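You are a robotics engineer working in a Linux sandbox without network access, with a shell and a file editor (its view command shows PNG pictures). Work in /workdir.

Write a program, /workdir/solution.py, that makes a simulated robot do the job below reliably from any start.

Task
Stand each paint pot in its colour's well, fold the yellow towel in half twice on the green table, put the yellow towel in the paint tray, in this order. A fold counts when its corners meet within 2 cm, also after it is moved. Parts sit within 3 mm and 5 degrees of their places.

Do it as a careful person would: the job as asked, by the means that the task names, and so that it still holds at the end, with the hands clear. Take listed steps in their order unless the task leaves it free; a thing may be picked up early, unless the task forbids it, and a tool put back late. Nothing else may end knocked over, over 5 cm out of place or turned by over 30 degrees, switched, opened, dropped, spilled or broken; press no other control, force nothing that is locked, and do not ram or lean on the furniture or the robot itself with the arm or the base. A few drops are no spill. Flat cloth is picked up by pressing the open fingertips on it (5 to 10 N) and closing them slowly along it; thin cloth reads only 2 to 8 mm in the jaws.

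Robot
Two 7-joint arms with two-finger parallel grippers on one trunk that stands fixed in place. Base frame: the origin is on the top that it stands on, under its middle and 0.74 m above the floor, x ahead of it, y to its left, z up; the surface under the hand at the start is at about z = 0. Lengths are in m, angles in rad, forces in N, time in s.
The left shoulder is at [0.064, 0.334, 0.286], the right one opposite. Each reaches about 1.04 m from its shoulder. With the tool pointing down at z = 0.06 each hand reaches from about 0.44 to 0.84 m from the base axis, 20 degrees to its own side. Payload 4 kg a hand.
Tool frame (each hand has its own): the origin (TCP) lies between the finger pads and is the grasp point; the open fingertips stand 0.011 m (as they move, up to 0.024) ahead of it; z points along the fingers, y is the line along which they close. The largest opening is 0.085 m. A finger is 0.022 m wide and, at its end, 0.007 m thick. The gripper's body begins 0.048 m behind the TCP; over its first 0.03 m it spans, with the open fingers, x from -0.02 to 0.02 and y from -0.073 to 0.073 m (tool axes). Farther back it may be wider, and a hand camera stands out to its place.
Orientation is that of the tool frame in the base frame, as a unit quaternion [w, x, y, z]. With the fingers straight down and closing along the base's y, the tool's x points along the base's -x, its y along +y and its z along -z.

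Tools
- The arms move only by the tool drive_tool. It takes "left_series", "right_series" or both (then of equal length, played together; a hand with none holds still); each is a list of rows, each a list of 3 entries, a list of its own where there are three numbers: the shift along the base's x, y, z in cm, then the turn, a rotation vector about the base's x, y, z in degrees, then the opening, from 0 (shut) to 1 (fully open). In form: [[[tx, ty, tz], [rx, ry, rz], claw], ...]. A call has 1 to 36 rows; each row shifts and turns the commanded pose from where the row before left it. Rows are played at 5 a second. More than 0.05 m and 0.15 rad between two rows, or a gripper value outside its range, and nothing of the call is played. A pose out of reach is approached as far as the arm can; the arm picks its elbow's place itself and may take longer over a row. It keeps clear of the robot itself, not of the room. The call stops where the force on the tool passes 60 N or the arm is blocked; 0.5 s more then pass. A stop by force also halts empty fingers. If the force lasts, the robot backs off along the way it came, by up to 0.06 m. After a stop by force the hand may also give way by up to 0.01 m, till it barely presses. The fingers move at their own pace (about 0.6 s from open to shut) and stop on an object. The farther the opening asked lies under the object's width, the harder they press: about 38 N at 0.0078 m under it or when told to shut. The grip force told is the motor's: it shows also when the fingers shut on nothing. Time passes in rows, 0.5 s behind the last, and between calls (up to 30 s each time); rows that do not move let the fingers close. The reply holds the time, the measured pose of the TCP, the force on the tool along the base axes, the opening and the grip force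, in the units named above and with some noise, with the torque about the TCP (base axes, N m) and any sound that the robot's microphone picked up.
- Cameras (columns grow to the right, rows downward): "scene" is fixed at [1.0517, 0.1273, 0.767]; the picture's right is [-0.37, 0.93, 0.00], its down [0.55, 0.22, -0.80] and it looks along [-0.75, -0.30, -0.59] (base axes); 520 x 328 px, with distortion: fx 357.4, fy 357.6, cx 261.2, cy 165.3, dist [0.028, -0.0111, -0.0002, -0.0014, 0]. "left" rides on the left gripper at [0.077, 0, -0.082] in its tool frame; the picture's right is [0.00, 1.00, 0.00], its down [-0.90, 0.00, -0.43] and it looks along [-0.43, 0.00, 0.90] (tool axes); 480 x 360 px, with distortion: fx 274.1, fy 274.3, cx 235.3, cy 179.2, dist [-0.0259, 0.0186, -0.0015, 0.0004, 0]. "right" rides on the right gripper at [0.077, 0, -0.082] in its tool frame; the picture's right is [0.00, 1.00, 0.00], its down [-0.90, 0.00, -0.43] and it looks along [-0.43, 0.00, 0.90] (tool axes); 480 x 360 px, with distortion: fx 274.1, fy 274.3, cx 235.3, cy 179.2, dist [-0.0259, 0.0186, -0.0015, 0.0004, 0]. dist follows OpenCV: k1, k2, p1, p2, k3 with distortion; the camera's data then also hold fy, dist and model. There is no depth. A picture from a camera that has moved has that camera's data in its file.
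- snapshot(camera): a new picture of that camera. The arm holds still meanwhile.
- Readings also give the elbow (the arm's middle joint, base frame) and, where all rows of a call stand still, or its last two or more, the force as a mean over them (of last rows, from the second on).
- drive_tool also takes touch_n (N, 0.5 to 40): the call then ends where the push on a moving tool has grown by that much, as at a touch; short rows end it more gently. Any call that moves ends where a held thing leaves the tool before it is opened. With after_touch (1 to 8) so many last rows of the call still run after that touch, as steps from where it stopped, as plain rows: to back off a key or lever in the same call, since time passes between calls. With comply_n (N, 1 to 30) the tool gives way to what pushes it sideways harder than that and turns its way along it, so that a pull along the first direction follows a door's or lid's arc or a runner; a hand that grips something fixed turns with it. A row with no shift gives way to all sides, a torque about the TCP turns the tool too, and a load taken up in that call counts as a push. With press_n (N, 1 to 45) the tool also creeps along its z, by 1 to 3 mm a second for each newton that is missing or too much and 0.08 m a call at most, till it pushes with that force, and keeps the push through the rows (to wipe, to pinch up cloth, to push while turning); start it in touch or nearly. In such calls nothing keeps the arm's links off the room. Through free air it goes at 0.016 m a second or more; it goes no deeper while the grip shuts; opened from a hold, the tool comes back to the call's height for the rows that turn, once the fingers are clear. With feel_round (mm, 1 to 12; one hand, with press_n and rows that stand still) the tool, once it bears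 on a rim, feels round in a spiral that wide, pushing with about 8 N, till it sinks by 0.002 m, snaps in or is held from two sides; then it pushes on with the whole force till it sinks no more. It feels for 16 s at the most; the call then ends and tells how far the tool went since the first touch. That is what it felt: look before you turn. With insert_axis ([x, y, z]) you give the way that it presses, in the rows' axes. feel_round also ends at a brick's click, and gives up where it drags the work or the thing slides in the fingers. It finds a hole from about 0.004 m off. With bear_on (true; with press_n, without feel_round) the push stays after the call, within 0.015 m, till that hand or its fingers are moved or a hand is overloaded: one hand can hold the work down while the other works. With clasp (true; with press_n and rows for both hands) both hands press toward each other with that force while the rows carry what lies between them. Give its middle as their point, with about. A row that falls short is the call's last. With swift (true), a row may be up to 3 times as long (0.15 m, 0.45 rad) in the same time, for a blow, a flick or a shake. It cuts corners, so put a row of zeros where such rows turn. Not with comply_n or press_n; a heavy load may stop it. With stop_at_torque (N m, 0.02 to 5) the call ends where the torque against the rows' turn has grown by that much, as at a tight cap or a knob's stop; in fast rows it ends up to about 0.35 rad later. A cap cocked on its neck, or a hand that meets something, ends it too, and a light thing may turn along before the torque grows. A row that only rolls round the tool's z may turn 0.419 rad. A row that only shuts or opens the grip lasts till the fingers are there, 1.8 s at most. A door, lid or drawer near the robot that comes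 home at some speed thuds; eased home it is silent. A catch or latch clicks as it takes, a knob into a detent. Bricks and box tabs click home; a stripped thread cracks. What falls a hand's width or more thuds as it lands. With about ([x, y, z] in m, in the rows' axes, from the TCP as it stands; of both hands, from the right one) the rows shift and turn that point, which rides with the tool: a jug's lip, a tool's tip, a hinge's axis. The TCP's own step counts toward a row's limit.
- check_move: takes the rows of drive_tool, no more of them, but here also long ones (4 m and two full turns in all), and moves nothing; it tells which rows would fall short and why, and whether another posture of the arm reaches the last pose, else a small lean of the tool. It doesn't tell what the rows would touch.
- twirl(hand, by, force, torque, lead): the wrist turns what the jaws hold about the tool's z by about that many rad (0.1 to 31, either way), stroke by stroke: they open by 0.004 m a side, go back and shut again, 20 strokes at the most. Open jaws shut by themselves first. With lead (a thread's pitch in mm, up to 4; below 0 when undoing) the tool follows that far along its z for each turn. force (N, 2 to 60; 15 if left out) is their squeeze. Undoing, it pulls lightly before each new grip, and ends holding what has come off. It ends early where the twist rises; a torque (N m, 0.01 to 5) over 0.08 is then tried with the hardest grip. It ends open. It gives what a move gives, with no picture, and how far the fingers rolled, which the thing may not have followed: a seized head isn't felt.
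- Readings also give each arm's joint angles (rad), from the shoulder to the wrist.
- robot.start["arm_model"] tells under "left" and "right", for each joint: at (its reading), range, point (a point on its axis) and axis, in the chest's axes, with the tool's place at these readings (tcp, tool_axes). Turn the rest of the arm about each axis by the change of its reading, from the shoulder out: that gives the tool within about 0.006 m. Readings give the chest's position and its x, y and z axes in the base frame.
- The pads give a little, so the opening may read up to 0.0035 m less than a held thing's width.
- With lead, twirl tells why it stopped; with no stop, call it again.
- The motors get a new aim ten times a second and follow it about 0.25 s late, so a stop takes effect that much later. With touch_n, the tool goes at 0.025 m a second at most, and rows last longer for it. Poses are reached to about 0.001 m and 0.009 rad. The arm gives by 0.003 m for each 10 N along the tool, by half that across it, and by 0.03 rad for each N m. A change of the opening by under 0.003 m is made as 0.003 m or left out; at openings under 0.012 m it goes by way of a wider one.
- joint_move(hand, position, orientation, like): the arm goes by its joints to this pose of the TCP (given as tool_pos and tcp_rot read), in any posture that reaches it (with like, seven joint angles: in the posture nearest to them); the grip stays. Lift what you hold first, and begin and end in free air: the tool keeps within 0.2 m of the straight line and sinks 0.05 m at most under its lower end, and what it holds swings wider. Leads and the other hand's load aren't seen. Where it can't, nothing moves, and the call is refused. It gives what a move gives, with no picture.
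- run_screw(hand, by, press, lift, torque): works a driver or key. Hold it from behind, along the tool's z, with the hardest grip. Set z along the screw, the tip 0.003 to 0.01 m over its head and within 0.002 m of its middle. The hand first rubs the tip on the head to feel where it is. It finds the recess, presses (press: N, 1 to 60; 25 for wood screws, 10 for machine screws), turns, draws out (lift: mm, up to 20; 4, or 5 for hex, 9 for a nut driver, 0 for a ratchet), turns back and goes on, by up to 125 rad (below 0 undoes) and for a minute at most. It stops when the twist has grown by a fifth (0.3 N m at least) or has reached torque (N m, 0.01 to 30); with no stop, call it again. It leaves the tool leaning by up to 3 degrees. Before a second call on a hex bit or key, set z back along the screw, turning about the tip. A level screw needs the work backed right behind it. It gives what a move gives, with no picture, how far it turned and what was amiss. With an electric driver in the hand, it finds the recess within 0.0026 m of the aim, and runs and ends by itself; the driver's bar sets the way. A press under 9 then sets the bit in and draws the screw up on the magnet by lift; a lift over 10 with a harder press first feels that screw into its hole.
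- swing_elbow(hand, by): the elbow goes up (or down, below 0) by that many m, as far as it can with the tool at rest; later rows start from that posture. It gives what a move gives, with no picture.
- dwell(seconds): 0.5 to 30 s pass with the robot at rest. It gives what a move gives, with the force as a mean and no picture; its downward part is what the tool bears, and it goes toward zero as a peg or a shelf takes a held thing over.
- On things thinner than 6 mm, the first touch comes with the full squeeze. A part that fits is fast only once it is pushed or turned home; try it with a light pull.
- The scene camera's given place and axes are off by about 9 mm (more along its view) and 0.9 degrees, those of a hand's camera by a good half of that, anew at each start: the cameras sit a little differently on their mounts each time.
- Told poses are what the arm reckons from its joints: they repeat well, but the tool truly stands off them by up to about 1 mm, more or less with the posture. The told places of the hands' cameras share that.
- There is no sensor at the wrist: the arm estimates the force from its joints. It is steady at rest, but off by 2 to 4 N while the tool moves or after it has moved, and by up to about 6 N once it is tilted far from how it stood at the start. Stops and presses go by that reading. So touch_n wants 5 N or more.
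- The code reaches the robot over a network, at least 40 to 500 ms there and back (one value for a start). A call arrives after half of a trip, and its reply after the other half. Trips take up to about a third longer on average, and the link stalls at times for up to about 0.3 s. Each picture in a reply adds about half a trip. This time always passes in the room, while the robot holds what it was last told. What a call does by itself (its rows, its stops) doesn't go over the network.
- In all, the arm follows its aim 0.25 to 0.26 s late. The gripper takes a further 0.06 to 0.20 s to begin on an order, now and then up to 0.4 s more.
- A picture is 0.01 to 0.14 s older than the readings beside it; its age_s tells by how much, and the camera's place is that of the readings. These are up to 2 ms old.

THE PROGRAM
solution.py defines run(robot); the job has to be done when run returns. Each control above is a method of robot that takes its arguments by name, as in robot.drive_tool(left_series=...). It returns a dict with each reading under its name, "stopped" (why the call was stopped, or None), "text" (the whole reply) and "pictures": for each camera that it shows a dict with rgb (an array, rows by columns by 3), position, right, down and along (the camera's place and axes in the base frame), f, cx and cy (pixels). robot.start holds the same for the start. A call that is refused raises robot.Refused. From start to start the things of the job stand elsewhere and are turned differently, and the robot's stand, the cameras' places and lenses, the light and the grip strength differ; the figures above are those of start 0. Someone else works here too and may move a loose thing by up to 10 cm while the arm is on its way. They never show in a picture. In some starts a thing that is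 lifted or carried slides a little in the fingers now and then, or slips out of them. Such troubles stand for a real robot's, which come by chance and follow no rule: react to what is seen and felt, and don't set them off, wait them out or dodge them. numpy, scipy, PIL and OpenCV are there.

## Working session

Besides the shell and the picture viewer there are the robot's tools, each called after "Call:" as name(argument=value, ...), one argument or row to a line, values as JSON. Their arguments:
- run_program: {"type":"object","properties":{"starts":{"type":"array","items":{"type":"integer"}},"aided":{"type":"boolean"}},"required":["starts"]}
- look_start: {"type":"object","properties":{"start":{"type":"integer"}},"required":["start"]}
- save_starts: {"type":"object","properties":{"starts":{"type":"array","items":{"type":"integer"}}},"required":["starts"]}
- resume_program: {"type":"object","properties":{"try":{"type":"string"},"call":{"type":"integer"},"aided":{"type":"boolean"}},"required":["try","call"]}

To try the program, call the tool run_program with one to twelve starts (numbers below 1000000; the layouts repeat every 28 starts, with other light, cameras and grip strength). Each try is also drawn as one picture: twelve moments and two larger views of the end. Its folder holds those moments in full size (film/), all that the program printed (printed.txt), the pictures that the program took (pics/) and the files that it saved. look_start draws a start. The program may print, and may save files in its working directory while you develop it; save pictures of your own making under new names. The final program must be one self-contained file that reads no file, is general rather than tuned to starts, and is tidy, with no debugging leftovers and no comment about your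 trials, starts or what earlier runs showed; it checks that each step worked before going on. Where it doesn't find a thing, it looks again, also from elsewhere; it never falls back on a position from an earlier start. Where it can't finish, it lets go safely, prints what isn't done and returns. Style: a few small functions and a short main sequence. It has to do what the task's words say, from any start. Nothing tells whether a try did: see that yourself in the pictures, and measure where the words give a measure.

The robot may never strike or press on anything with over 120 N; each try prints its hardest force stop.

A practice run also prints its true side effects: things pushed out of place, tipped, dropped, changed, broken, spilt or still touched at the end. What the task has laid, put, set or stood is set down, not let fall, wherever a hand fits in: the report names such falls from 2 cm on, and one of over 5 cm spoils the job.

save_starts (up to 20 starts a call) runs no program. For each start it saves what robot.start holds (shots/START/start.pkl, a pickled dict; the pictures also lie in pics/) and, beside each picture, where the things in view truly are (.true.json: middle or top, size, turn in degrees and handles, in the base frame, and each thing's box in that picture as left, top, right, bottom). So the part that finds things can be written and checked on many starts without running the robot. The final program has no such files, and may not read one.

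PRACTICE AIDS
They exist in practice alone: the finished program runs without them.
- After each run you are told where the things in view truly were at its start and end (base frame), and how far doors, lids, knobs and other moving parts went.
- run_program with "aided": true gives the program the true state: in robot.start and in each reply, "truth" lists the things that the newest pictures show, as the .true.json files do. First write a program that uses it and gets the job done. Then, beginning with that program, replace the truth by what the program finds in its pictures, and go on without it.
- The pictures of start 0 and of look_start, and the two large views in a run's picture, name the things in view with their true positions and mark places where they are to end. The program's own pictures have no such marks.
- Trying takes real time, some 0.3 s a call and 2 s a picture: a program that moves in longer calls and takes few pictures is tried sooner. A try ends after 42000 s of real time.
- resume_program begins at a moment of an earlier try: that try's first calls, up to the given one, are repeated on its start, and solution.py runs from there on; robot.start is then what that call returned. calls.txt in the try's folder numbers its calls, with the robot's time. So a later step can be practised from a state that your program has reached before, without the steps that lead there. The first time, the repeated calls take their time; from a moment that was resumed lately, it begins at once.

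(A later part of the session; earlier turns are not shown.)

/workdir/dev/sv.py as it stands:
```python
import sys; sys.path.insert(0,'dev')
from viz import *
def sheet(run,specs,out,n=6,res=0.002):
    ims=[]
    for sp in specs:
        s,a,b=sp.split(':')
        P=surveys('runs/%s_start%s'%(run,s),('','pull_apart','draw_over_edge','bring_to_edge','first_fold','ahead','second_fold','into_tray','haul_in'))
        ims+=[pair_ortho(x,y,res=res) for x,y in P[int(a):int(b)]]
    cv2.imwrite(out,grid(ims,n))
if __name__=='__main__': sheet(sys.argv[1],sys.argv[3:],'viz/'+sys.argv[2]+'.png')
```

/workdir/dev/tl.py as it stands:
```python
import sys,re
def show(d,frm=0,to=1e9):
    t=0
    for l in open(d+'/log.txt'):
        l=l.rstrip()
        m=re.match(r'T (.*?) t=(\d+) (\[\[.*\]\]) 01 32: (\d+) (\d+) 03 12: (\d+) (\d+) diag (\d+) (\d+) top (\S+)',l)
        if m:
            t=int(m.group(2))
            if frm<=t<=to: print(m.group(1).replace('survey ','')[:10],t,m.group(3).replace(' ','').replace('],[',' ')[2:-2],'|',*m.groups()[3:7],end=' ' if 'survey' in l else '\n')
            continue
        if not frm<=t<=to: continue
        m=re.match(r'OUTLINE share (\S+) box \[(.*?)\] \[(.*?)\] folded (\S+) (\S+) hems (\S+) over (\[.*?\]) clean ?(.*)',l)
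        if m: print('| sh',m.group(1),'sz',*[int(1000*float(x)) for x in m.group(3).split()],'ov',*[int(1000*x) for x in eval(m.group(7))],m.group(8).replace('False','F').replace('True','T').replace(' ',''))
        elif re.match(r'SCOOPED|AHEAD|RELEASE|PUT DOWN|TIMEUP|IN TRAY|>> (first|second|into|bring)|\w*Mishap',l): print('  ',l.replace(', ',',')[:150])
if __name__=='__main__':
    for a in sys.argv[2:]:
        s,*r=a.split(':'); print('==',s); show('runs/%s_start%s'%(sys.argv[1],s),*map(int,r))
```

View /workdir/viz/a.png

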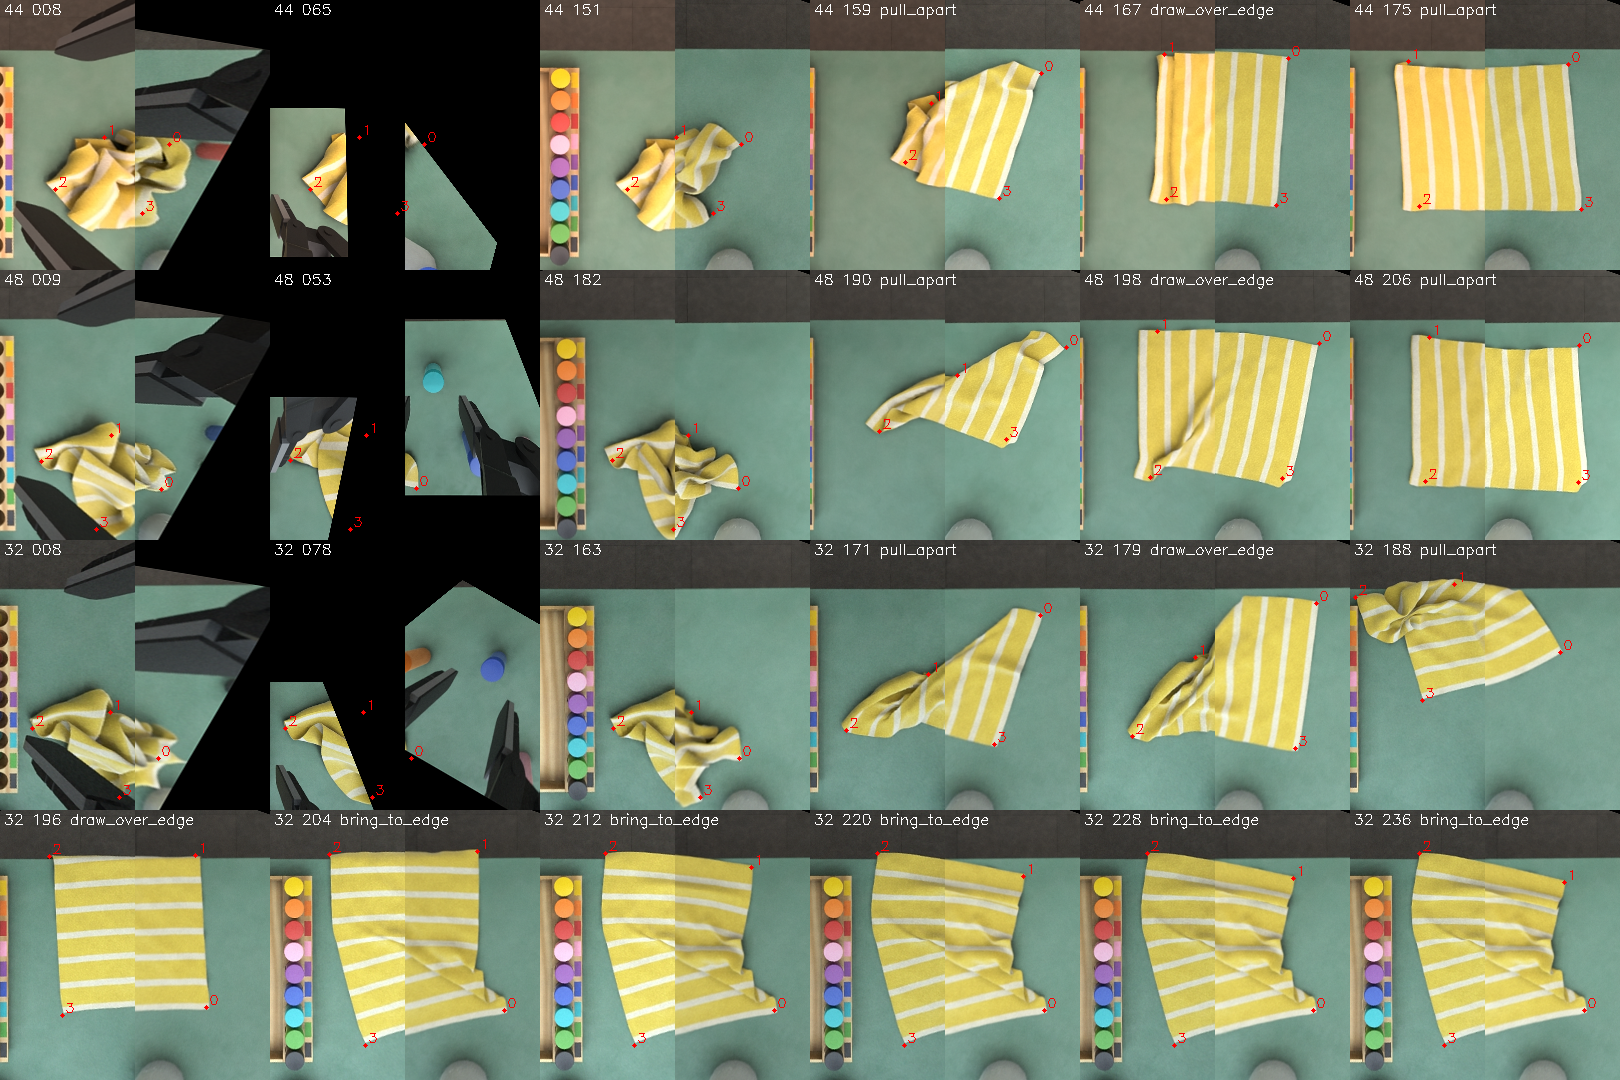

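```bash
cd /workdir; python3 dev/sv.py 018 a 35:2:14 45:2:8 50:2:14 ; python3 dev/tl.py 018 35:0:620 45:0:470 50:0:600 | grep -v -E "RELEASE|^release|first_fold" | cut -c1-170
```

```text
== 35
 339 -275,-162,1 -187,-53,1 -221,77,1 -334,-53,1 | 140 172 124 135 | sh 0.23 sz 224 197 ov -197 -179 
pull_apart 353 -76,-232,1 -167,-37,1 -248,166,1 -280,-117,3 | 215 285 235 219 | sh 0.44 sz 205 434 ov -221 -63 
draw_over_ 369 -21,-248,2 -50,128,1 -315,116,1 -277,-182,1 | 377 301 264 265 | sh 0.85 sz 307 383 ov -45 -19 [(-86,F),(93,F),F]
pull_apart 380 -44,-266,2 -26,125,1 -315,131,1 -302,-220,2 | 391 351 262 289 | sh 0.97 sz 298 406 ov -23 -43 [(87,T),(-92,F),F]
draw_over_ 397 -28,-280,1 -14,108,1 -309,127,1 -289,-233,1 | 388 361 265 296 | sh 1.00 sz 304 404 ov -11 -27 [(88,T),(-91,F),F]
   >> bring_to_edge [88.01366424560547,0,0.07]
bring_to_e 418 -355,-160,1 17,-137,-26 11,157,-10 -295,100,1 | 374 312 268 295 | sh 0.86 sz 387 306 ov 13 7 [(3,F),(-176,F),T]
bring_to_e 429 -356,-160,1 20,-130,-22 8,163,-2 -295,100,1 | 378 310 268 294 | sh 0.87 sz 394 304 ov 13 9 [(4,F),(-175,F),T]
bring_to_e 442 -356,-160,1 10,-146,1 12,151,-8 -295,100,1 | 366 312 268 297 | sh 0.86 sz 383 305 ov 13 11 [(2,F),(-177,F),T]
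bring_to_e 454 -357,-160,1 -8,-144,1 6,153,0 -295,100,1 | 349 306 268 297 | sh 0.84 sz 383 307 ov 9 -3 [(3,F),(-176,F),F]
bring_to_e 466 -357,-160,1 -23,-145,1 3,151,1 -296,100,1 | 334 303 268 297 | sh 0.82 sz 382 306 ov 5 -17 [(3,F),(-176,F),F]
bring_to_e 477 -358,-160,1 -42,-148,1 4,146,1 -296,100,1 | 316 304 268 297 | sh 0.79 sz 383 305 ov 5 -35 [(3,F),(-176,F),F]
bring_to_e 489 -358,-160,1 -61,-150,1 3,141,1 -296,100,1 | 297 302 268 298 | sh 0.77 sz 380 305 ov 3 -53 [(3,F),(-176,F),F]
   PUT DOWN last):
bring_to_e 496 -358,-160,1 -61,-150,1 3,141,1 -296,100,1 | 297 302 268 298 | sh 0.77 sz 380 305 ov 5 -51 [(3,F),(-176,F),F]
pull_apart 510 -402,-144,1 -35,-254,1 21,29,-39 -300,103,1 | 384 333 268 291 | sh 0.95 sz 398 307 ov 11 -25 [(-16,F),(163,F),F]
draw_over_ 526 -401,-177,1 -17,-242,1 20,50,-25 -322,79,1 | 389 344 268 295 | sh 0.99 sz 398 307 ov 13 -11 [(-9,F),(170,F),F]
pull_apart 540 -326,-264,1 19,-157,-41 -18,126,1 -344,2,1 | 363 348 267 289 | sh 0.93 sz 408 304 ov -11 5 [(15,F),(-164,F),F]
draw_over_ 558 -339,-219,1 17,-148,-44 1,142,1 -346,50,1 | 365 359 269 294 | sh 0.97 sz 403 307 ov 7 3 [(9,F),(-170,F),T]
   >> bring_to_edge [0,0]
bring_to_e 570 -329,-199,1 18,-137,-36 11,156,-9 -332,66,1 | 354 355 265 294 | sh 0.92 sz 399 304 ov 13 3 [(10,F),(-169,F),T]
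bring_to_e 584 -355,-162,1 2,-152,1 19,146,-13 -332,103,1 | 357 354 267 299 | sh 0.95 sz 390 312 ov 15 7 [(1,T),(-178,F),T]
bring_to_e 596 -356,-162,1 -8,-148,1 16,149,-10 -332,103,1 | 348 351 267 298 | sh 0.94 sz 389 309 ov 15 -3 [(2,T),(-177,F),F]
bring_to_e 608 -357,-162,1 -25,-150,1 16,146,-7 -332,103,1 | 332 351 267 299 | sh 0.92 sz 390 310 ov 15 -17 [(2,F),(-177,F),F]
bring_to_e 619 -358,-162,1 -41,-150,1 15,143,-5 -332,103,1 | 317 349 267 298 | sh 0.90 sz 391 309 ov 15 -33 [(2,T),(-177,F),F]
== 45
 399 -311,-95,1 -232,23,1 -302,151,1 -387,-22,1 | 141 194 105 146 | sh 0.23 sz 185 219 ov -205 -243 
pull_apart 411 -83,-219,1 -170,-26,1 -302,141,1 -278,-143,1 | 212 285 209 213 | sh 0.39 sz 194 425 ov -251 -65 
draw_over_ 426 -32,-258,1 -84,-40,1 -299,104,1 -307,-207,1 | 223 311 280 260 | sh 0.63 sz 326 329 ov -35 -27 [(-96,F),(83,F),F]
pull_apart 438 -53,-227,1 3,99,-165 -108,191,3 -218,-5,1 | 371 225 277 221 | sh 0.53 sz 243 420 ov 5 -25 
draw_over_ 441 -53,-227,1 3,99,-165 -108,191,3 -218,-5,1 | 371 225 277 221 | sh 0.53 sz 243 422 ov 5 -25 
pull_apart 454 -44,-259,1 7,50,-198 -55,191,2 -209,-40,1 | 372 277 274 252 | sh 0.50 sz 230 448 ov 5 -15 
draw_over_ 467 -285,-279,1 -39,19,1 -293,166,1 -393,-74,1 | 386 261 231 293 | sh 0.76 sz 299 389 ov -49 -239 [(58,T),(-121,F),F]
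== 50
 372 -250,-155,1 -297,-7,1 -338,102,1 -397,-25,1 | 156 140 196 116 | sh 0.23 sz 232 184 ov -209 -217 
pull_apart 386 -37,-273,1 -233,-38,1 -307,129,1 -306,-180,1 | 306 309 285 184 | sh 0.49 sz 225 481 ov -245 -21 
draw_over_ 403 -27,-275,1 -180,-44,1 -306,102,1 -319,-229,1 | 277 331 296 194 | sh 0.67 sz 335 338 ov -7 -21 [(-98,T),(81,F),F]
pull_apart 417 -109,-197,1 -77,77,1 -163,191,3 -170,34,6 | 276 157 239 142 | sh 0.45 sz 202 384 ov -37 19 
draw_over_ 420 -109,-197,1 -77,77,1 -163,191,3 -170,34,6 | 276 157 239 142 | sh 0.45 sz 202 382 ov -35 21 
pull_apart 433 -47,-250,2 -169,31,1 -296,165,1 -227,-88,5 | 307 263 243 185 | sh 0.51 sz 186 484 ov -185 -35 
draw_over_ 449 -191,-321,6 -25,37,2 -302,141,1 -340,-141,1 | 395 285 234 297 | sh 0.83 sz 305 397 ov -31 -171 [(67,T),(-112,F),F]
pull_apart 461 -196,-305,3 -30,31,2 -300,144,1 -349,-141,1 | 374 290 225 293 | sh 0.79 sz 294 388 ov -39 -179 [(65,T),(-114,F),F]
draw_over_ 478 -198,-319,3 -29,38,2 -304,151,1 -358,-150,1 | 395 306 233 297 | sh 0.87 sz 301 398 ov -37 -181 [(67,T),(-112,F),F]
   >> bring_to_edge [67.21759796142578,0,0.07]
bring_to_e 498 -330,-169,1 28,-128,-20 21,150,-14 -262,68,1 | 361 296 246 278 | sh 0.74 sz 380 295 ov 19 19 [(5,F),(-174,F),T]
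   >> bring_to_edge [0,0,0.14]
bring_to_e 511 -299,-183,1 12,-143,-47 10,151,-46 -260,65,1 | 317 288 250 294 | sh 0.71 sz 342 304 ov 5 7 [(6,F),(-173,F),T]
bring_to_e 523 -312,-190,1 -24,-149,2 7,147,1 -274,57,1 | 291 296 249 298 | sh 0.72 sz 363 316 ov 9 -19 [(7,F),(-172,F),F]
bring_to_e 534 -312,-193,1 -69,-154,2 -14,139,1 -282,53,1 | 246 281 248 297 | sh 0.66 sz 296 368 ov -17 -61 [(-7,F),(172,F),F]
bring_to_e 547 -296,-179,1 3,-110,2 12,187,0 -281,61,1 | 306 319 241 297 | sh 0.76 sz 387 313 ov 15 7 [(12,T),(-167,F),T]
bring_to_e 559 -297,-181,1 4,-110,2 5,188,1 -281,60,1 | 309 313 242 298 | sh 0.76 sz 385 310 ov 9 7 [(12,F),(-167,F),T]
bring_to_e 570 -297,-182,1 5,-108,2 1,189,1 -283,60,1 | 310 312 242 297 | sh 0.76 sz 384 309 ov 5 7 [(13,F),(-166,F),T]
bring_to_e 582 -297,-183,1 6,-108,2 -1,190,1 -286,58,1 | 312 314 241 298 | sh 0.77 sz 384 310 ov 3 7 [(13,F),(-166,F),T]
   PUT DOWN last):
bring_to_e 590 -297,-183,1 6,-108,2 -1,190,1 -286,58,1 | 312 314 241 298 | sh 0.77 sz 384 310 ov 3 9 [(13,F),(-166,F),T]
   >> bring_to_edge [0,0]
```

View /workdir/viz/a.png

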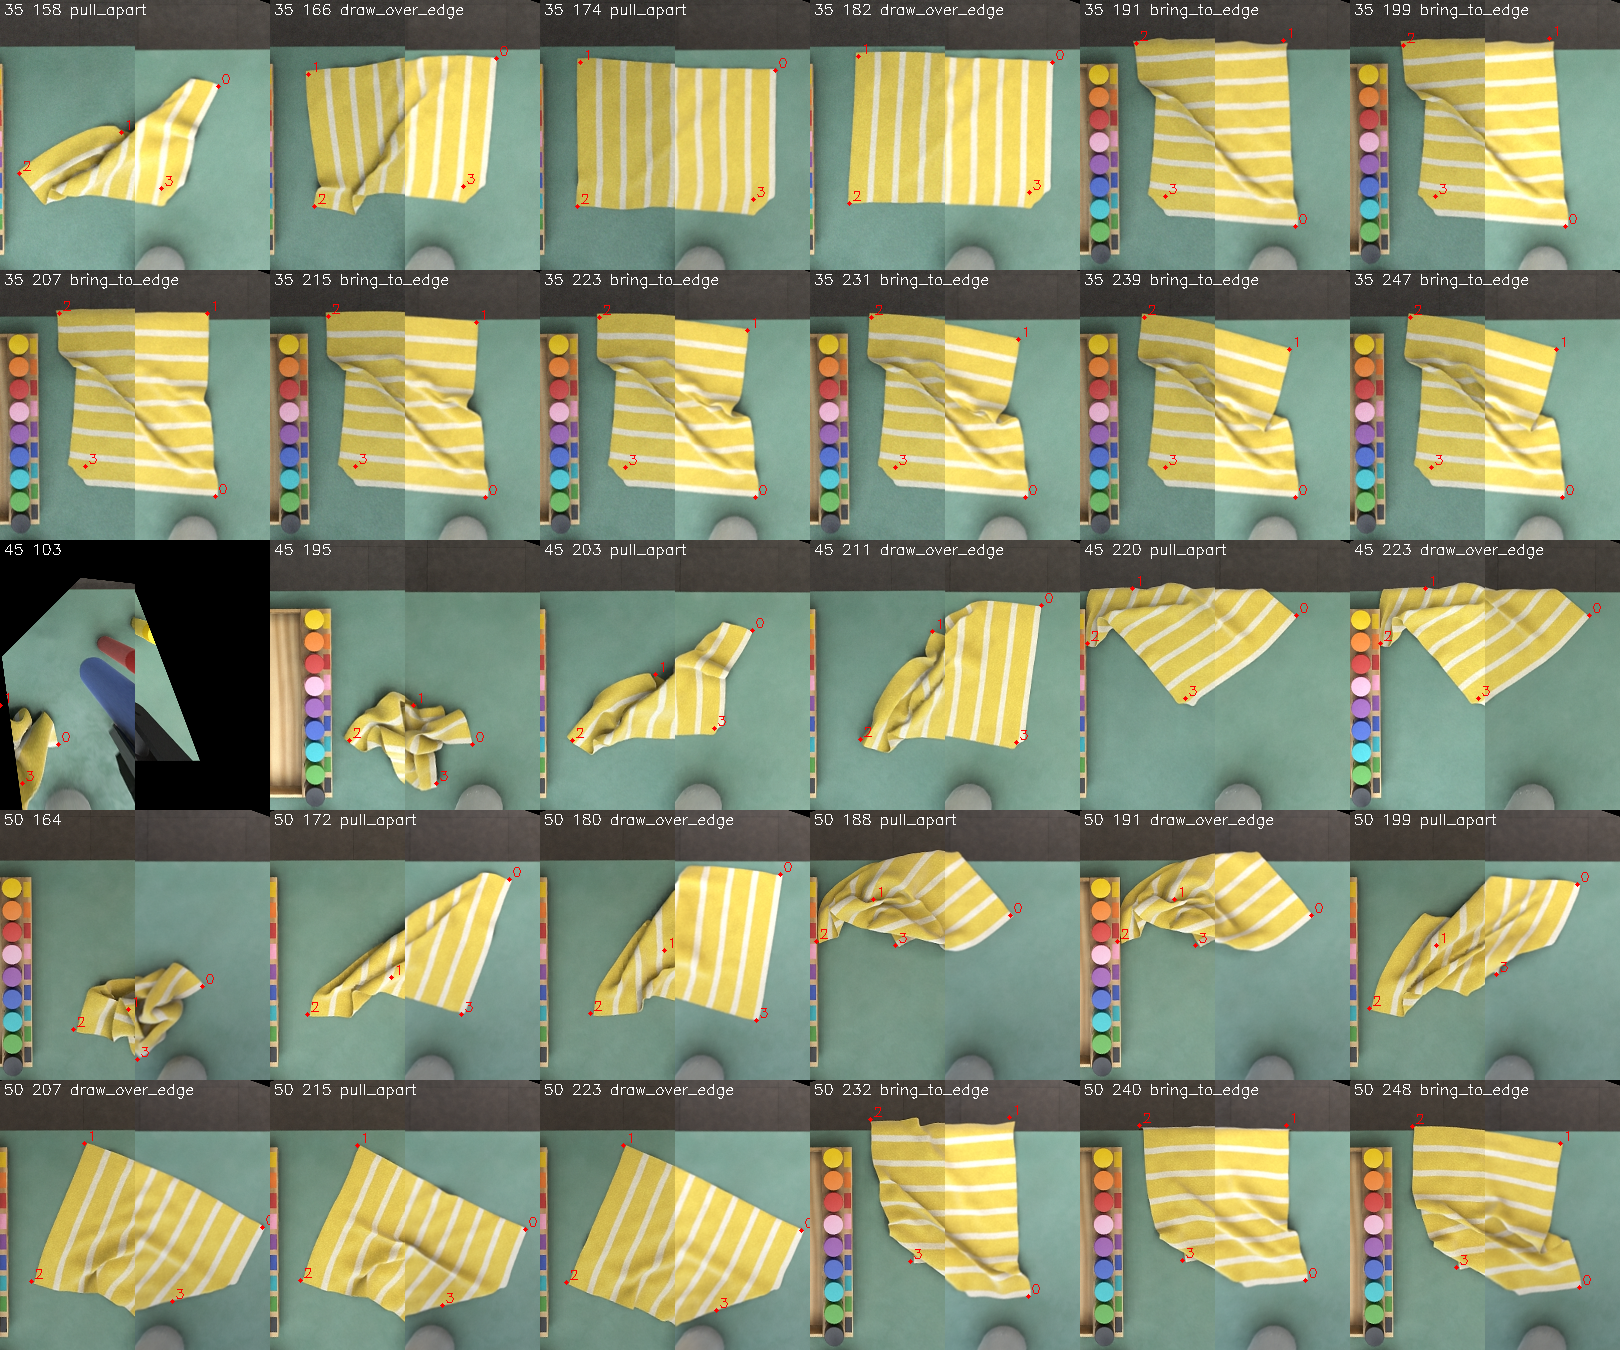

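```bash
cd /workdir; for d in runs/018_start*; do echo $d $(grep -B3 -m1 BENCH $d/log.txt | grep -o "t=[0-9.]* r=[0-9]*" | tail -1) $(grep -o "t=[0-9.]* r=[0-9]*" $d/log.txt | tail -1) $(grep -c "LOWER False" $d/log.txt) $(grep -c "MOVED .* False" $d/log.txt) $(grep -c "left the tool" $d/log.txt); done; python3 dev/tl.py 018 30 38 41 46 49 | grep -v -E "^release|first_fold|^hang|^scooped" | cut -c1-150
```

```text
runs/018_start30 t=702.4 r=3105 0 1 0
runs/018_start32 t=1100.4 r=4830 0 1 3
runs/018_start35 t=1106.5 r=4812 0 0 4
runs/018_start38 t=560.6 r=2619 0 0 0
runs/018_start40 t=1172.6 r=3399 2 6 0
runs/018_start41 t=648.5 r=2868 0 1 0
runs/018_start44 t=455.6 r=1738 0 0 0
runs/018_start45 t=1110.7 r=4869 1 1 5
runs/018_start46 t=670.3 r=2957 0 0 0
runs/018_start48 t=1116.8 r=4826 0 1 1
runs/018_start49 t=612.1 r=2836 0 0 0
runs/018_start50 t=1105.5 r=4837 0 1 0
== 30
 410 -228,14,1 -130,112,1 -183,270,1 -231,37,1 | 139 237 23 167 | sh 0.23 sz 155 257 ov -93 -157 
pull_apart 424 -54,-206,1 -88,50,2 -304,179,1 -280,-112,1 | 258 292 245 251 | sh 0.46 sz 238 420 ov -117 -43 
draw_over_ 440 -18,-195,1 -19,128,1 -315,139,1 -310,-164,1 | 323 303 294 296 | sh 0.85 sz 312 356 ov -17 -15 [(-90,T),(90,T),F]
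pull_apart 451 -2,-146,1 -21,170,1 -308,130,1 -291,-176,1 | 317 306 290 290 | sh 0.85 sz 298 364 ov -17 -3 [(-86,T),(93,T),F]
draw_over_ 467 -22,-184,1 -15,138,1 -312,149,1 -312,-178,1 | 322 327 290 297 | sh 0.91 sz 305 363 ov -13 -21 [(-90,T),(89,T),F]
pull_apart 479 -24,-193,1 -18,129,1 -306,163,1 -313,-164,1 | 322 327 291 290 | sh 0.87 sz 295 380 ov -17 -23 [(-91,T),(88,T),F]
draw_over_ 495 -20,-184,1 -15,139,1 -312,157,1 -313,-174,1 | 323 331 293 298 | sh 0.91 sz 302 370 ov -13 -17 [(-90,T),(90,T),F]
   >> bring_to_edge [-90.0,0,0.07]
bring_to_e 516 22,142,-5 -294,145,1 -314,-151,1 9,-151,1 | 316 323 293 297 | sh 0.89 sz 366 300 ov 17 11 [(0,T),(-180,T),T]
bring_to_e 528 -4,145,1 -299,142,1 -333,-152,1 -14,-149,1 | 295 319 294 296 | sh 0.86 sz 360 302 ov -5 -11 [(0,T),(-180,T),F]
bring_to_e 540 17,151,-3 -303,142,1 -317,-151,1 15,-142,-2 | 320 332 293 293 | sh 0.91 sz 370 301 ov 15 17 [(0,T),(-179,T),T]
   SCOOPED [1,1] [0.013 0.015] [([0.005,0.12,0.007],0.0015),([0.005,-0.11,0.007],0.0015)]
   AHEAD [[-0.032,0.142],[-0.03,-0.152]] True tips [[-0.126,0.114,0.085],[-0.125,-0.114,0.085]]
ahead 569 -123,142,100 -32,141,1 -31,-153,2 -123,-143,98 | 134 133 285 294
ahead 569 -123,142,100 -32,141,1 -31,-153,2 -123,-143,97 | 134 133 285 294
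   RELEASE 1 [([-0.047,0.115,0.011],0.0015),([-0.047,-0.115,0.01],0.0015)]
ahead 584 -32,145,3 -29,142,1 -28,-154,1 -34,-145,3 | 5 11 290 296 | sh 0.51 sz 202 300 ov -29 -27 
   >> second_fold []
   >> bring_to_edge [-90,1]
bring_to_e 604 -284,94,3 -281,98,1 13,99,1 6,93,3 | 5 9 290 294 | sh 0.51 sz 306 200 ov 13 15 
   SCOOPED [1,1] [0.011 0.009] [([0.004,0.084,0.008],0.0027),([0.005,-0.083,0.008],0.0027)]
   AHEAD [[-0.198,0.102],[-0.21,-0.09]] True tips [[-0.096,0.084,0.08],[-0.096,-0.083,0.08]]
ahead 623 -195,103,3 -191,107,1 -95,95,96 -95,89,93 | 6 7 135 136
ahead 623 -195,103,3 -191,107,1 -95,95,96 -95,89,93 | 6 7 135 136
   RELEASE -1 [([-0.188,0.093,0.011],0.0027),([-0.201,-0.072,0.012],0.0032)]
ahead 638 -207,105,3 -203,109,1 -202,108,6 -204,103,6 | 5 5 5 5 | sh 0.26 sz 157 202 ov -63 -93 
   >> into_tray []
   >> bring_to_edge [np.float64(90.0),2]
bring_to_e 654 15,72,2 17,68,-5 19,66,3 14,68,4 | 8 5 5 8 | sh 0.26 sz 207 154 ov 21 25 
   SCOOPED [1,1] [0.013 0.021] [([0.006,0.053,0.014],0.004),([0.005,-0.06,0.015],0.0055)]
   RELEASE 1 [([-0.136,0.585,0.021],0.004),([-0.135,0.47,0.022],0.0047)]
   IN TRAY (np.float64(0.22),array([0.021,0.019,1.685]),array([0.188,0.151]))
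tray 699 -111,603,8 -101,598,6 -106,596,11 -111,599,10 | 11 6 4 7
== 38
 310 -207,-178,1 -172,-39,1 -294,51,1 -300,-137,1 | 143 188 102 151 | sh 0.24 sz 187 220 ov -157 -155 
pull_apart 323 -30,-290,1 -130,-36,1 -276,101,1 -257,-214,1 | 273 316 240 200 | sh 0.50 sz 221 468 ov -205 -11 
draw_over_ 339 -41,-282,1 -12,77,1 -306,101,1 -317,-226,1 | 360 327 282 295 | sh 0.92 sz 309 377 ov -9 -35 [(-94,F),(85,F),F]
pull_apart 350 -39,-246,1 -29,97,1 -324,92,1 -315,-248,1 | 343 340 276 295 | sh 0.90 sz 300 388 ov -25 -41 [(-91,F),(88,F),F]
draw_over_ 365 -30,-265,1 -13,90,1 -309,105,1 -323,-248,1 | 355 353 294 296 | sh 0.95 sz 304 381 ov -9 -29 [(-92,T),(87,F),F]
   >> bring_to_edge [-92.72631072998047,0,0.07]
bring_to_e 384 22,137,-3 -304,143,9 -324,-152,1 6,-156,0 | 326 330 294 296 | sh 0.91 sz 367 304 ov 19 11 [(-1,T),(178,T),T]
bring_to_e 394 -12,148,1 -306,143,11 -330,-151,1 -21,-148,1 | 294 309 296 295 | sh 0.84 sz 353 302 ov -11 -15 [(0,T),(179,T),F]
bring_to_e 403 15,151,0 -308,143,8 -329,-151,1 10,-142,-2 | 323 339 293 295 | sh 0.92 sz 370 302 ov 15 15 [(0,T),(-180,T),T]
   SCOOPED [-1,-1] [0.015 0.007] [([0.006,0.119,0.007],0.0021),([0.005,-0.114,0.006],0.0017)]
   AHEAD [[-0.028,0.154],[-0.03,-0.146]] True tips [[-0.126,0.117,0.084],[-0.126,-0.116,0.085]]
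ahead 427 -124,145,100 -33,146,13 -34,-148,14 -124,-141,95 | 126 121 286 294
ahead 427 -124,145,100 -33,146,13 -34,-148,14 -124,-141,95 | 126 121 286 294
   RELEASE 1 [([-0.045,0.126,0.01],0.0021),([-0.04,-0.108,0.009],0.0017)]
ahead 440 -29,155,3 -20,147,5 -27,-148,1 -26,-136,3 | 12 12 291 295 | sh 0.52 sz 204 308 ov -19 -25 
   >> second_fold []
   >> bring_to_edge [-90,1]
bring_to_e 460 -290,91,3 -281,101,6 12,87,1 0,89,2 | 14 12 290 293 | sh 0.51 sz 308 201 ov 11 7 
bring_to_e 469 -288,88,3 -280,98,6 17,96,0 6,97,2 | 13 11 294 297 | sh 0.51 sz 309 201 ov 17 17 
   SCOOPED [-1,-1] [0.017 0.013] [([0.004,0.078,0.011],0.0032),([0.005,-0.087,0.008],0.0023)]
   AHEAD [[-0.194,0.114],[-0.206,-0.084]] True tips [[-0.094,0.083,0.077],[-0.094,-0.083,0.081]]
ahead 486 -198,101,3 -190,110,6 -94,96,93 -95,97,89 | 12 4 134 130
ahead 486 -198,101,3 -190,111,6 -94,96,93 -95,97,89 | 13 4 134 131
   RELEASE -1 [([-0.18,0.1,0.01],0.0023),([-0.194,-0.063,0.01],0.0023)]
ahead 500 -211,108,3 -201,117,2 -193,119,5 -193,119,4 | 13 1 21 9 | sh 0.26 sz 161 207 ov -57 -79 
   >> into_tray []
   >> bring_to_edge [np.float64(93.01071758278351),2]
bring_to_e 513 7,77,3 16,70,2 20,60,4 20,60,3 | 11 1 21 11 | sh 0.26 sz 210 156 ov 21 19 
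   SCOOPED [1,1] [0.017 0.015] [([0.005,0.053,0.011],0.004),([0.005,-0.057,0.012],0.0048)]
   RELEASE 1 [([-0.137,0.402,0.018],0.0036),([-0.137,0.291,0.019],0.0048)]
   IN TRAY (np.float64(0.23),array([0.007,0.023,0.   ]),array([0.196,0.154]))
tray 555 -125,426,7 -117,417,6 -110,407,8 -111,408,7 | 12 2 23 12
== 41
 378 -254,-114,1 -244,32,1 -342,130,1 -405,-35,1 | 145 177 170 139 | sh 0.21 sz 213 188 ov -237 -221 
pull_apart 391 -29,-222,3 -176,-7,1 -292,145,1 -310,-175,1 | 260 321 285 192 | sh 0.46 sz 232 453 ov -235 -25 
draw_over_ 406 28,-158,-49 -72,183,2 -314,108,1 -228,-217,1 | 359 337 267 254 | sh 0.79 sz 300 377 ov -55 15 [(-70,F),(109,F),F]
pull_apart 417 -1,-249,5 -15,139,2 -303,133,1 -296,-251,1 | 389 384 295 288 | sh 0.98 sz 303 395 ov -11 3 [(-88,T),(91,T),F]
draw_over_ 432 31,-197,-38 -24,179,2 -311,133,1 -235,-254,1 | 383 395 275 291 | sh 0.95 sz 301 398 ov -15 13 [(100,T),(-79,F),F]
   >> bring_to_edge [100.68490886688232,0,0.07]
bring_to_e 453 -321,-185,1 26,-139,-10 13,155,-7 -343,107,1 | 350 359 293 294 | sh 0.85 sz 378 301 ov 13 21 [(-173,T),(6,F),T]
   >> bring_to_edge [0,0,0.14]
bring_to_e 466 -331,-151,2 18,-156,-32 8,138,-50 -304,143,1 | 351 316 295 295 | sh 0.81 sz 342 300 ov 7 9 [(179,T),(0,F),T]
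bring_to_e 477 -358,-150,2 -1,-146,2 11,150,-2 -310,143,1 | 357 321 297 296 | sh 0.85 sz 380 299 ov 13 5 [(-178,T),(1,F),T]
bring_to_e 486 -359,-149,2 -18,-145,2 -5,151,1 -310,143,1 | 341 305 296 296 | sh 0.80 sz 370 299 ov -1 -13 [(-178,T),(1,F),F]
bring_to_e 495 -358,-149,1 15,-134,0 10,162,-3 -310,143,1 | 373 320 296 296 | sh 0.86 sz 389 298 ov 13 17 [(3,T),(-176,T),T]
   SCOOPED [-1,-1] [0.009 0.015] [([0.005,0.13,0.006],0.002),([0.005,-0.104,0.007],0.0017)]
   AHEAD [[-0.044,0.144],[-0.04,-0.152]] True tips [[-0.125,0.117,0.084],[-0.125,-0.117,0.085]]
ahead 520 -41,-151,1 -123,-142,101 -122,143,97 -43,143,1 | 130 124 294 285
ahead 520 -41,-151,1 -123,-142,101 -122,143,97 -43,143,1 | 130 124 294 285
   RELEASE 1 [([-0.055,0.118,0.01],0.002),([-0.057,-0.117,0.01],0.0017)]
ahead 534 -36,-151,1 -40,-146,4 -41,145,3 -40,144,1 | 7 2 295 291 | sh 0.51 sz 203 300 ov -39 -35 
   >> second_fold []
   >> bring_to_edge [-90,1]
bring_to_e 552 12,90,1 9,87,4 -283,97,2 -282,99,1 | 5 2 294 292 | sh 0.50 sz 306 200 ov 15 13 
   SCOOPED [-1,-1] [0.011 0.011] [([0.005,0.073,0.008],0.0024),([0.005,-0.089,0.009],0.0027)]
   AHEAD [[-0.202,0.108],[-0.208,-0.086]] True tips [[-0.094,0.082,0.08],[-0.095,-0.081,0.079]]
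ahead 570 -94,96,94 -95,91,94 -200,105,2 -199,106,1 | 5 2 141 140
ahead 570 -94,96,94 -95,91,94 -200,105,2 -199,106,1 | 5 2 141 140
   RELEASE -1 [([-0.193,0.096,0.011],0.0024),([-0.198,-0.065,0.011],0.0024)]
ahead 585 -206,114,6 -213,111,4 -214,111,2 -212,112,1 | 8 2 8 2 | sh 0.26 sz 158 203 ov -69 -85 
   >> into_tray []
   >> bring_to_edge [np.float64(89.24615013599396),2]
bring_to_e 600 19,63,5 15,69,2 15,71,0 16,70,-2 | 8 2 10 3 | sh 0.25 sz 206 151 ov 21 23 
   SCOOPED [1,1] [0.013 0.019] [([0.005,0.054,0.014],0.0041),([0.005,-0.06,0.015],0.0051)]
   RELEASE 1 [([-0.135,0.404,0.02],0.0041),([-0.136,0.289,0.021],0.0051)]
   IN TRAY (np.float64(0.21),array([0.006,0.019,0.   ]),array([0.19,0.15]))
tray 642 -106,410,11 -111,417,8 -111,417,7 -106,414,6 | 9 5 6 1
== 46
 398 -233,6,1 -145,105,1 -193,264,1 -299,104,1 | 132 192 118 166 | sh 0.25 sz 213 211 ov -151 -107 
pull_apart 413 -37,-204,1 -126,64,2 -296,197,1 -255,-108,1 | 283 308 239 216 | sh 0.48 sz 203 474 ov -215 -29 
draw_over_ 431 -36,-212,5 -13,144,1 -308,159,1 -324,-166,1 | 357 324 292 295 | sh 0.90 sz 310 375 ov -11 -27 [(-93,T),(86,F),F]
pull_apart 444 -15,-173,5 -24,183,1 -317,161,1 -302,-190,1 | 356 351 287 294 | sh 0.93 sz 299 384 ov -21 -11 [(-87,T),(92,F),F]
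draw_over_ 462 -22,-191,1 -17,161,1 -314,173,1 -314,-188,1 | 352 361 292 297 | sh 0.96 sz 302 384 ov -13 -19 [(-90,T),(90,F),F]
   >> bring_to_edge [-90.0,0,0.07]
bring_to_e 484 21,137,-4 -298,143,6 -326,-153,1 10,-154,-2 | 319 336 291 296 | sh 0.91 sz 365 304 ov 19 15 [(0,T),(179,T),T]
   SCOOPED [1,1] [0.021 0.011] [([0.004,0.107,0.009],0.0021),([0.004,-0.123,0.007],0.0015)]
   AHEAD [[-0.054,0.16],[-0.038,-0.138]] True tips [[-0.125,0.116,0.084],[-0.125,-0.116,0.085]]
ahead 514 -121,140,108 -60,164,14 -43,-132,13 -124,-142,95 | 114 116 282 296
ahead 514 -121,140,108 -60,164,14 -43,-132,13 -124,-142,95 | 114 116 282 296
   RELEASE 1 [([-0.077,0.13,0.01],0.0021),([-0.054,-0.099,0.01],0.0015)]
ahead 530 -36,159,6 -35,163,4 -35,-134,3 -41,-129,4 | 5 8 288 297 | sh 0.51 sz 202 302 ov -33 -33 
   >> second_fold []
   >> bring_to_edge [-90,1]
bring_to_e 548 -280,97,4 -282,99,3 14,98,3 9,93,4 | 3 7 289 296 | sh 0.51 sz 304 203 ov 17 19 
   SCOOPED [1,1] [0.015 0.015] [([0.004,0.083,0.008],0.0027),([0.005,-0.085,0.008],0.0027)]
   AHEAD [[-0.198,0.102],[-0.202,-0.098]] True tips [[-0.095,0.084,0.08],[-0.095,-0.084,0.08]]
ahead 568 -195,98,4 -197,100,3 -95,94,98 -96,89,96 | 3 5 136 140
ahead 568 -195,98,4 -197,100,3 -95,94,98 -96,89,96 | 3 5 136 140
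   RELEASE -1 [([-0.184,0.091,0.012],0.0033),([-0.188,-0.076,0.012],0.0033)]
ahead 586 -204,100,3 -205,102,2 -202,101,8 -207,98,8 | 2 6 6 7 | sh 0.26 sz 155 204 ov -55 -61 
   >> into_tray []
   >> bring_to_edge [np.float64(90.0),2]
bring_to_e 604 14,70,2 15,72,0 16,66,5 13,73,6 | 3 8 5 8 | sh 0.26 sz 206 154 ov 21 23 
   SCOOPED [1,1] [0.015 0.021] [([0.004,0.057,0.014],0.0048),([0.005,-0.056,0.015],0.0063)]
   RELEASE 1 [([-0.137,0.585,0.02],0.0045),([-0.138,0.473,0.024],0.0045)]
   IN TRAY (np.float64(0.22),array([0.018,0.017,3.122]),array([0.189,0.154]))
tray 668 -118,599,8 -116,597,7 -110,592,11 -113,599,12 | 3 8 6 9
== 49
 329 -273,74,1 -180,185,1 -217,358,1 -327,169,1 | 144 219 109 178 | sh 0.28 sz 196 240 ov -161 -203 
pull_apart 344 -40,-213,2 -119,40,1 -301,181,1 -209,-101,1 | 265 297 202 231 | sh 0.44 sz 186 468 ov -203 -19 
draw_over_ 358 -70,-232,1 -17,155,1 -308,184,1 -301,-134,1 | 391 318 251 293 | sh 0.94 sz 307 392 ov -19 -63 [(83,T),(-96,F),F]
   >> bring_to_edge [83.12519073486328,0,0.07]
bring_to_e 378 -319,-177,1 19,-146,-3 20,145,-7 -290,68,1 | 339 319 247 291 | sh 0.83 sz 375 297 ov 19 19 [(4,F),(-175,F),T]
   >> bring_to_edge [0,0,0.14]
   PUT DOWN ^^^^^^^^^^^
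   RELEASE 0 [([-0.11,0.155,0.279],0.0853),([-0.111,-0.155,0.28],0.0853)]
bring_to_e 383 -319,-177,1 19,-146,-3 20,145,-7 -290,68,1 | 339 319 247 291 | sh 0.83 sz 375 297 ov 19 19 [(4,F),(-175,F),T]
   >> bring_to_edge [0,0]
   >> bring_to_edge [4.8498430252075195,0,0.07]
bring_to_e 394 -343,-143,1 20,-152,-15 15,141,-43 -249,92,1 | 363 272 253 294 | sh 0.78 sz 360 296 ov 7 15 [(0,T),(-180,F),T]
bring_to_e 404 -363,-142,1 -8,-146,1 14,148,0 -256,87,1 | 355 277 253 295 | sh 0.81 sz 385 296 ov 15 -3 [(1,F),(-178,F),F]
bring_to_e 414 -373,-140,1 -20,-149,1 10,143,1 -260,86,1 | 353 276 253 294 | sh 0.80 sz 384 294 ov 11 -15 [(0,F),(-180,F),F]
bring_to_e 424 -373,-140,1 -20,-148,1 8,145,1 -260,86,1 | 353 274 253 294 | sh 0.79 sz 382 296 ov 9 -15 [(0,F),(-180,F),F]
bring_to_e 434 -373,-140,1 -20,-146,1 7,146,1 -260,86,1 | 353 273 253 293 | sh 0.79 sz 386 294 ov 9 -15 [(0,F),(-179,F),F]
bring_to_e 444 -365,-141,1 16,-128,0 14,163,-2 -262,87,1 | 381 286 251 291 | sh 0.84 sz 398 294 ov 15 17 [(3,T),(-176,F),T]
   SCOOPED [1,1] [0.011 0.017] [([0.005,0.132,0.007],0.0017),([0.005,-0.093,0.007],0.0017)]
   AHEAD [[-0.038,0.12],[-0.038,-0.15]] False tips [[-0.126,0.112,0.085],[-0.125,-0.112,0.085]]
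ahead 470 -40,-155,1 -123,-144,98 -123,140,99 -48,130,27 | 128 104 286 284
ahead 470 -40,-155,1 -123,-144,98 -123,140,99 -48,130,27 | 128 104 286 284
   AHEAD [[-0.04,0.126],[-0.04,-0.15]] True tips [[-0.125,0.112,0.086],[-0.125,-0.113,0.085]]
ahead 482 -41,-155,1 -123,-145,99 -123,140,100 -49,135,23 | 128 107 291 285
ahead 482 -41,-155,1 -123,-145,99 -123,140,100 -49,135,23 | 128 107 291 285
   RELEASE 1 [([-0.053,0.105,0.01],0.0017),([-0.059,-0.12,0.009],0.0017)]
ahead 495 -36,-154,1 -43,-154,4 -34,134,4 -38,140,4 | 8 7 294 288 | sh 0.51 sz 202 298 ov -35 -35 
   >> second_fold []
   >> bring_to_edge [-90,1]
bring_to_e 514 16,95,1 15,88,4 -272,100,3 -277,98,3 | 8 5 293 287 | sh 0.50 sz 308 199 ov 17 21 
   SCOOPED [1,1] [0.015 0.017] [([0.005,0.079,0.008],0.0029),([0.005,-0.081,0.008],0.0032)]
   AHEAD [[-0.194,0.1],[-0.2,-0.1]] True tips [[-0.095,0.081,0.08],[-0.095,-0.08,0.08]]
ahead 531 -95,92,96 -96,83,99 -190,99,3 -193,97,2 | 10 4 136 135
ahead 531 -95,92,96 -96,83,99 -190,99,3 -193,97,2 | 10 4 136 135
   RELEASE -1 [([-0.18,0.084,0.012],0.0023),([-0.183,-0.073,0.013],0.0029)]
ahead 544 -202,102,7 -217,98,3 -210,105,2 -213,103,1 | 16 4 13 10 | sh 0.26 sz 156 200 ov -67 -71 
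   >> into_tray []
   >> bring_to_edge [np.float64(90.0),2]
bring_to_e 559 16,59,6 11,75,3 18,67,0 17,70,-1 | 17 3 13 11 | sh 0.25 sz 203 150 ov 17 21 
   SCOOPED [1,1] [0.009 0.019] [([0.005,0.058,0.014],0.0041),([0.005,-0.058,0.014],0.0052)]
   RELEASE 1 [([-0.139,0.589,0.019],0.0035),([-0.137,0.472,0.024],0.0043)]
   IN TRAY (np.float64(0.22),array([0.008,0.017,2.603]),array([0.193,0.151]))
tray 599 -111,588,12 -113,602,8 -111,597,8 -110,597,6 | 15 2 11 5
```

```bash
cd /workdir; python3 dev/tl.py 018 30 38 41 46 49 | grep -E "^==|^release|^scooped|RELEASE|^ahead" | uniq | cut -c1-100 | awk '{k=$1" "$2; if (k!=p) print; p=k}' | sed 's/|.*//' | head -70
```

```text
== 30
scooped 555 13,148,21 -303,143,1 -315,-151,1 11,-139,18 
ahead 569 -123,142,100 -32,141,1 -31,-153,2 -123,-143,98 
   RELEASE 1 [([-0.047,0.115,0.011],0.0015),([-0.047,-0.115,0.01],0.0015)]
release 574 -40,143,24 -30,142,1 -28,-154,2 -41,-144,21 
ahead 584 -32,145,3 -29,142,1 -28,-154,1 -34,-145,3 
scooped 618 -277,94,4 -273,98,1 12,95,22 10,88,19 
ahead 623 -195,103,3 -191,107,1 -95,95,96 -95,89,93 
   RELEASE -1 [([-0.188,0.093,0.011],0.0027),([-0.201,-0.072,0.012],0.0032)]
release 627 -209,104,3 -204,108,1 -187,104,26 -188,98,23 
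ahead 638 -207,105,3 -203,109,1 -202,108,6 -204,103,6 
scooped 669 13,67,27 14,62,27 16,58,38 13,62,29 
   RELEASE 1 [([-0.136,0.585,0.021],0.004),([-0.135,0.47,0.022],0.0047)]
release 683 -129,600,33 -128,596,34 -125,592,45 -129,596,36 
== 38
scooped 416 13,148,21 -307,143,6 -329,-151,1 10,-139,15 
ahead 427 -124,145,100 -33,146,13 -34,-148,14 -124,-141,95 
   RELEASE 1 [([-0.045,0.126,0.01],0.0021),([-0.04,-0.108,0.009],0.0017)]
release 430 -39,154,24 -27,147,10 -29,-148,7 -34,-133,19 
ahead 440 -29,155,3 -20,147,5 -27,-148,1 -26,-136,3 
scooped 482 -279,95,3 -270,105,6 11,92,25 9,92,22 
ahead 486 -198,101,3 -190,110,6 -94,96,93 -95,97,89 
   RELEASE -1 [([-0.18,0.1,0.01],0.0023),([-0.194,-0.063,0.01],0.0023)]
release 490 -212,104,3 -204,114,3 -181,113,26 -182,114,22 
ahead 500 -211,108,3 -201,117,2 -193,119,5 -193,119,4 
scooped 526 7,77,14 10,67,18 15,57,32 15,57,29 
   RELEASE 1 [([-0.137,0.402,0.018],0.0036),([-0.137,0.291,0.019],0.0048)]
release 539 -134,425,22 -131,415,27 -126,403,40 -127,403,36 
== 41
scooped 508 -358,-149,1 13,-129,21 11,157,18 -310,143,1 
ahead 520 -41,-151,1 -123,-142,101 -122,143,97 -43,143,1 
   RELEASE 1 [([-0.055,0.118,0.01],0.002),([-0.057,-0.117,0.01],0.0017)]
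release 524 -38,-151,1 -49,-143,24 -49,144,21 -40,144,1 
ahead 534 -36,-151,1 -40,-146,4 -41,145,3 -40,144,1 
scooped 566 12,88,20 12,84,22 -276,96,2 -275,98,1 
ahead 570 -94,96,94 -95,91,94 -200,105,2 -199,106,1 
   RELEASE -1 [([-0.193,0.096,0.011],0.0024),([-0.198,-0.065,0.011],0.0024)]
release 574 -194,111,24 -195,107,25 -215,110,2 -213,111,1 
ahead 585 -206,114,6 -213,111,4 -214,111,2 -212,112,1 
scooped 613 16,56,37 14,63,31 13,65,29 13,63,26 
   RELEASE 1 [([-0.135,0.404,0.02],0.0041),([-0.136,0.289,0.021],0.0051)]
release 627 -124,406,43 -126,413,37 -126,415,34 -127,413,32 
== 46
scooped 499 15,133,30 -296,143,2 -332,-150,1 9,-150,16 
ahead 514 -121,140,108 -60,164,14 -43,-132,13 -124,-142,95 
   RELEASE 1 [([-0.077,0.13,0.01],0.0021),([-0.054,-0.099,0.01],0.0015)]
release 518 -66,155,32 -57,164,13 -38,-132,8 -49,-125,20 
ahead 530 -36,159,6 -35,163,4 -35,-134,3 -41,-129,4 
scooped 563 -274,96,5 -276,98,3 12,93,23 11,87,23 
ahead 568 -195,98,4 -197,100,3 -95,94,98 -96,89,96 
   RELEASE -1 [([-0.184,0.091,0.012],0.0033),([-0.188,-0.076,0.012],0.0033)]
release 572 -203,99,8 -205,101,2 -184,99,27 -185,93,29 
ahead 586 -204,100,3 -205,102,2 -202,101,8 -207,98,8 
scooped 620 9,68,20 9,67,20 16,58,37 14,67,29 
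   RELEASE 1 [([-0.137,0.585,0.02],0.0045),([-0.138,0.473,0.024],0.0045)]
release 634 -133,595,27 -132,595,27 -126,585,43 -129,594,35 
== 49
   RELEASE 0 [([-0.11,0.155,0.279],0.0853),([-0.111,-0.155,0.28],0.0853)]
release 378 -319,-177,1 19,-146,-3 20,145,-7 -290,68,1 
scooped 457 -365,-141,1 13,-126,18 11,160,20 -263,88,1 
ahead 470 -40,-155,1 -123,-144,98 -123,140,99 -48,130,27 
ahead 482 -41,-155,1 -123,-145,99 -123,140,100 -49,135,23 
   RELEASE 1 [([-0.053,0.105,0.01],0.0017),([-0.059,-0.12,0.009],0.0017)]
release 485 -40,-155,1 -51,-152,21 -46,133,22 -43,140,7 
ahead 495 -36,-154,1 -43,-154,4 -34,134,4 -38,140,4 
scooped 527 13,90,22 14,80,26 -266,97,3 -269,96,2 
ahead 531 -95,92,96 -96,83,99 -190,99,3 -193,97,2 
   RELEASE -1 [([-0.18,0.084,0.012],0.0023),([-0.183,-0.073,0.013],0.0029)]
release 534 -180,94,29 -181,85,31 -209,106,5 -212,104,5 
ahead 544 -202,102,7 -217,98,3 -210,105,2 -213,103,1 
```

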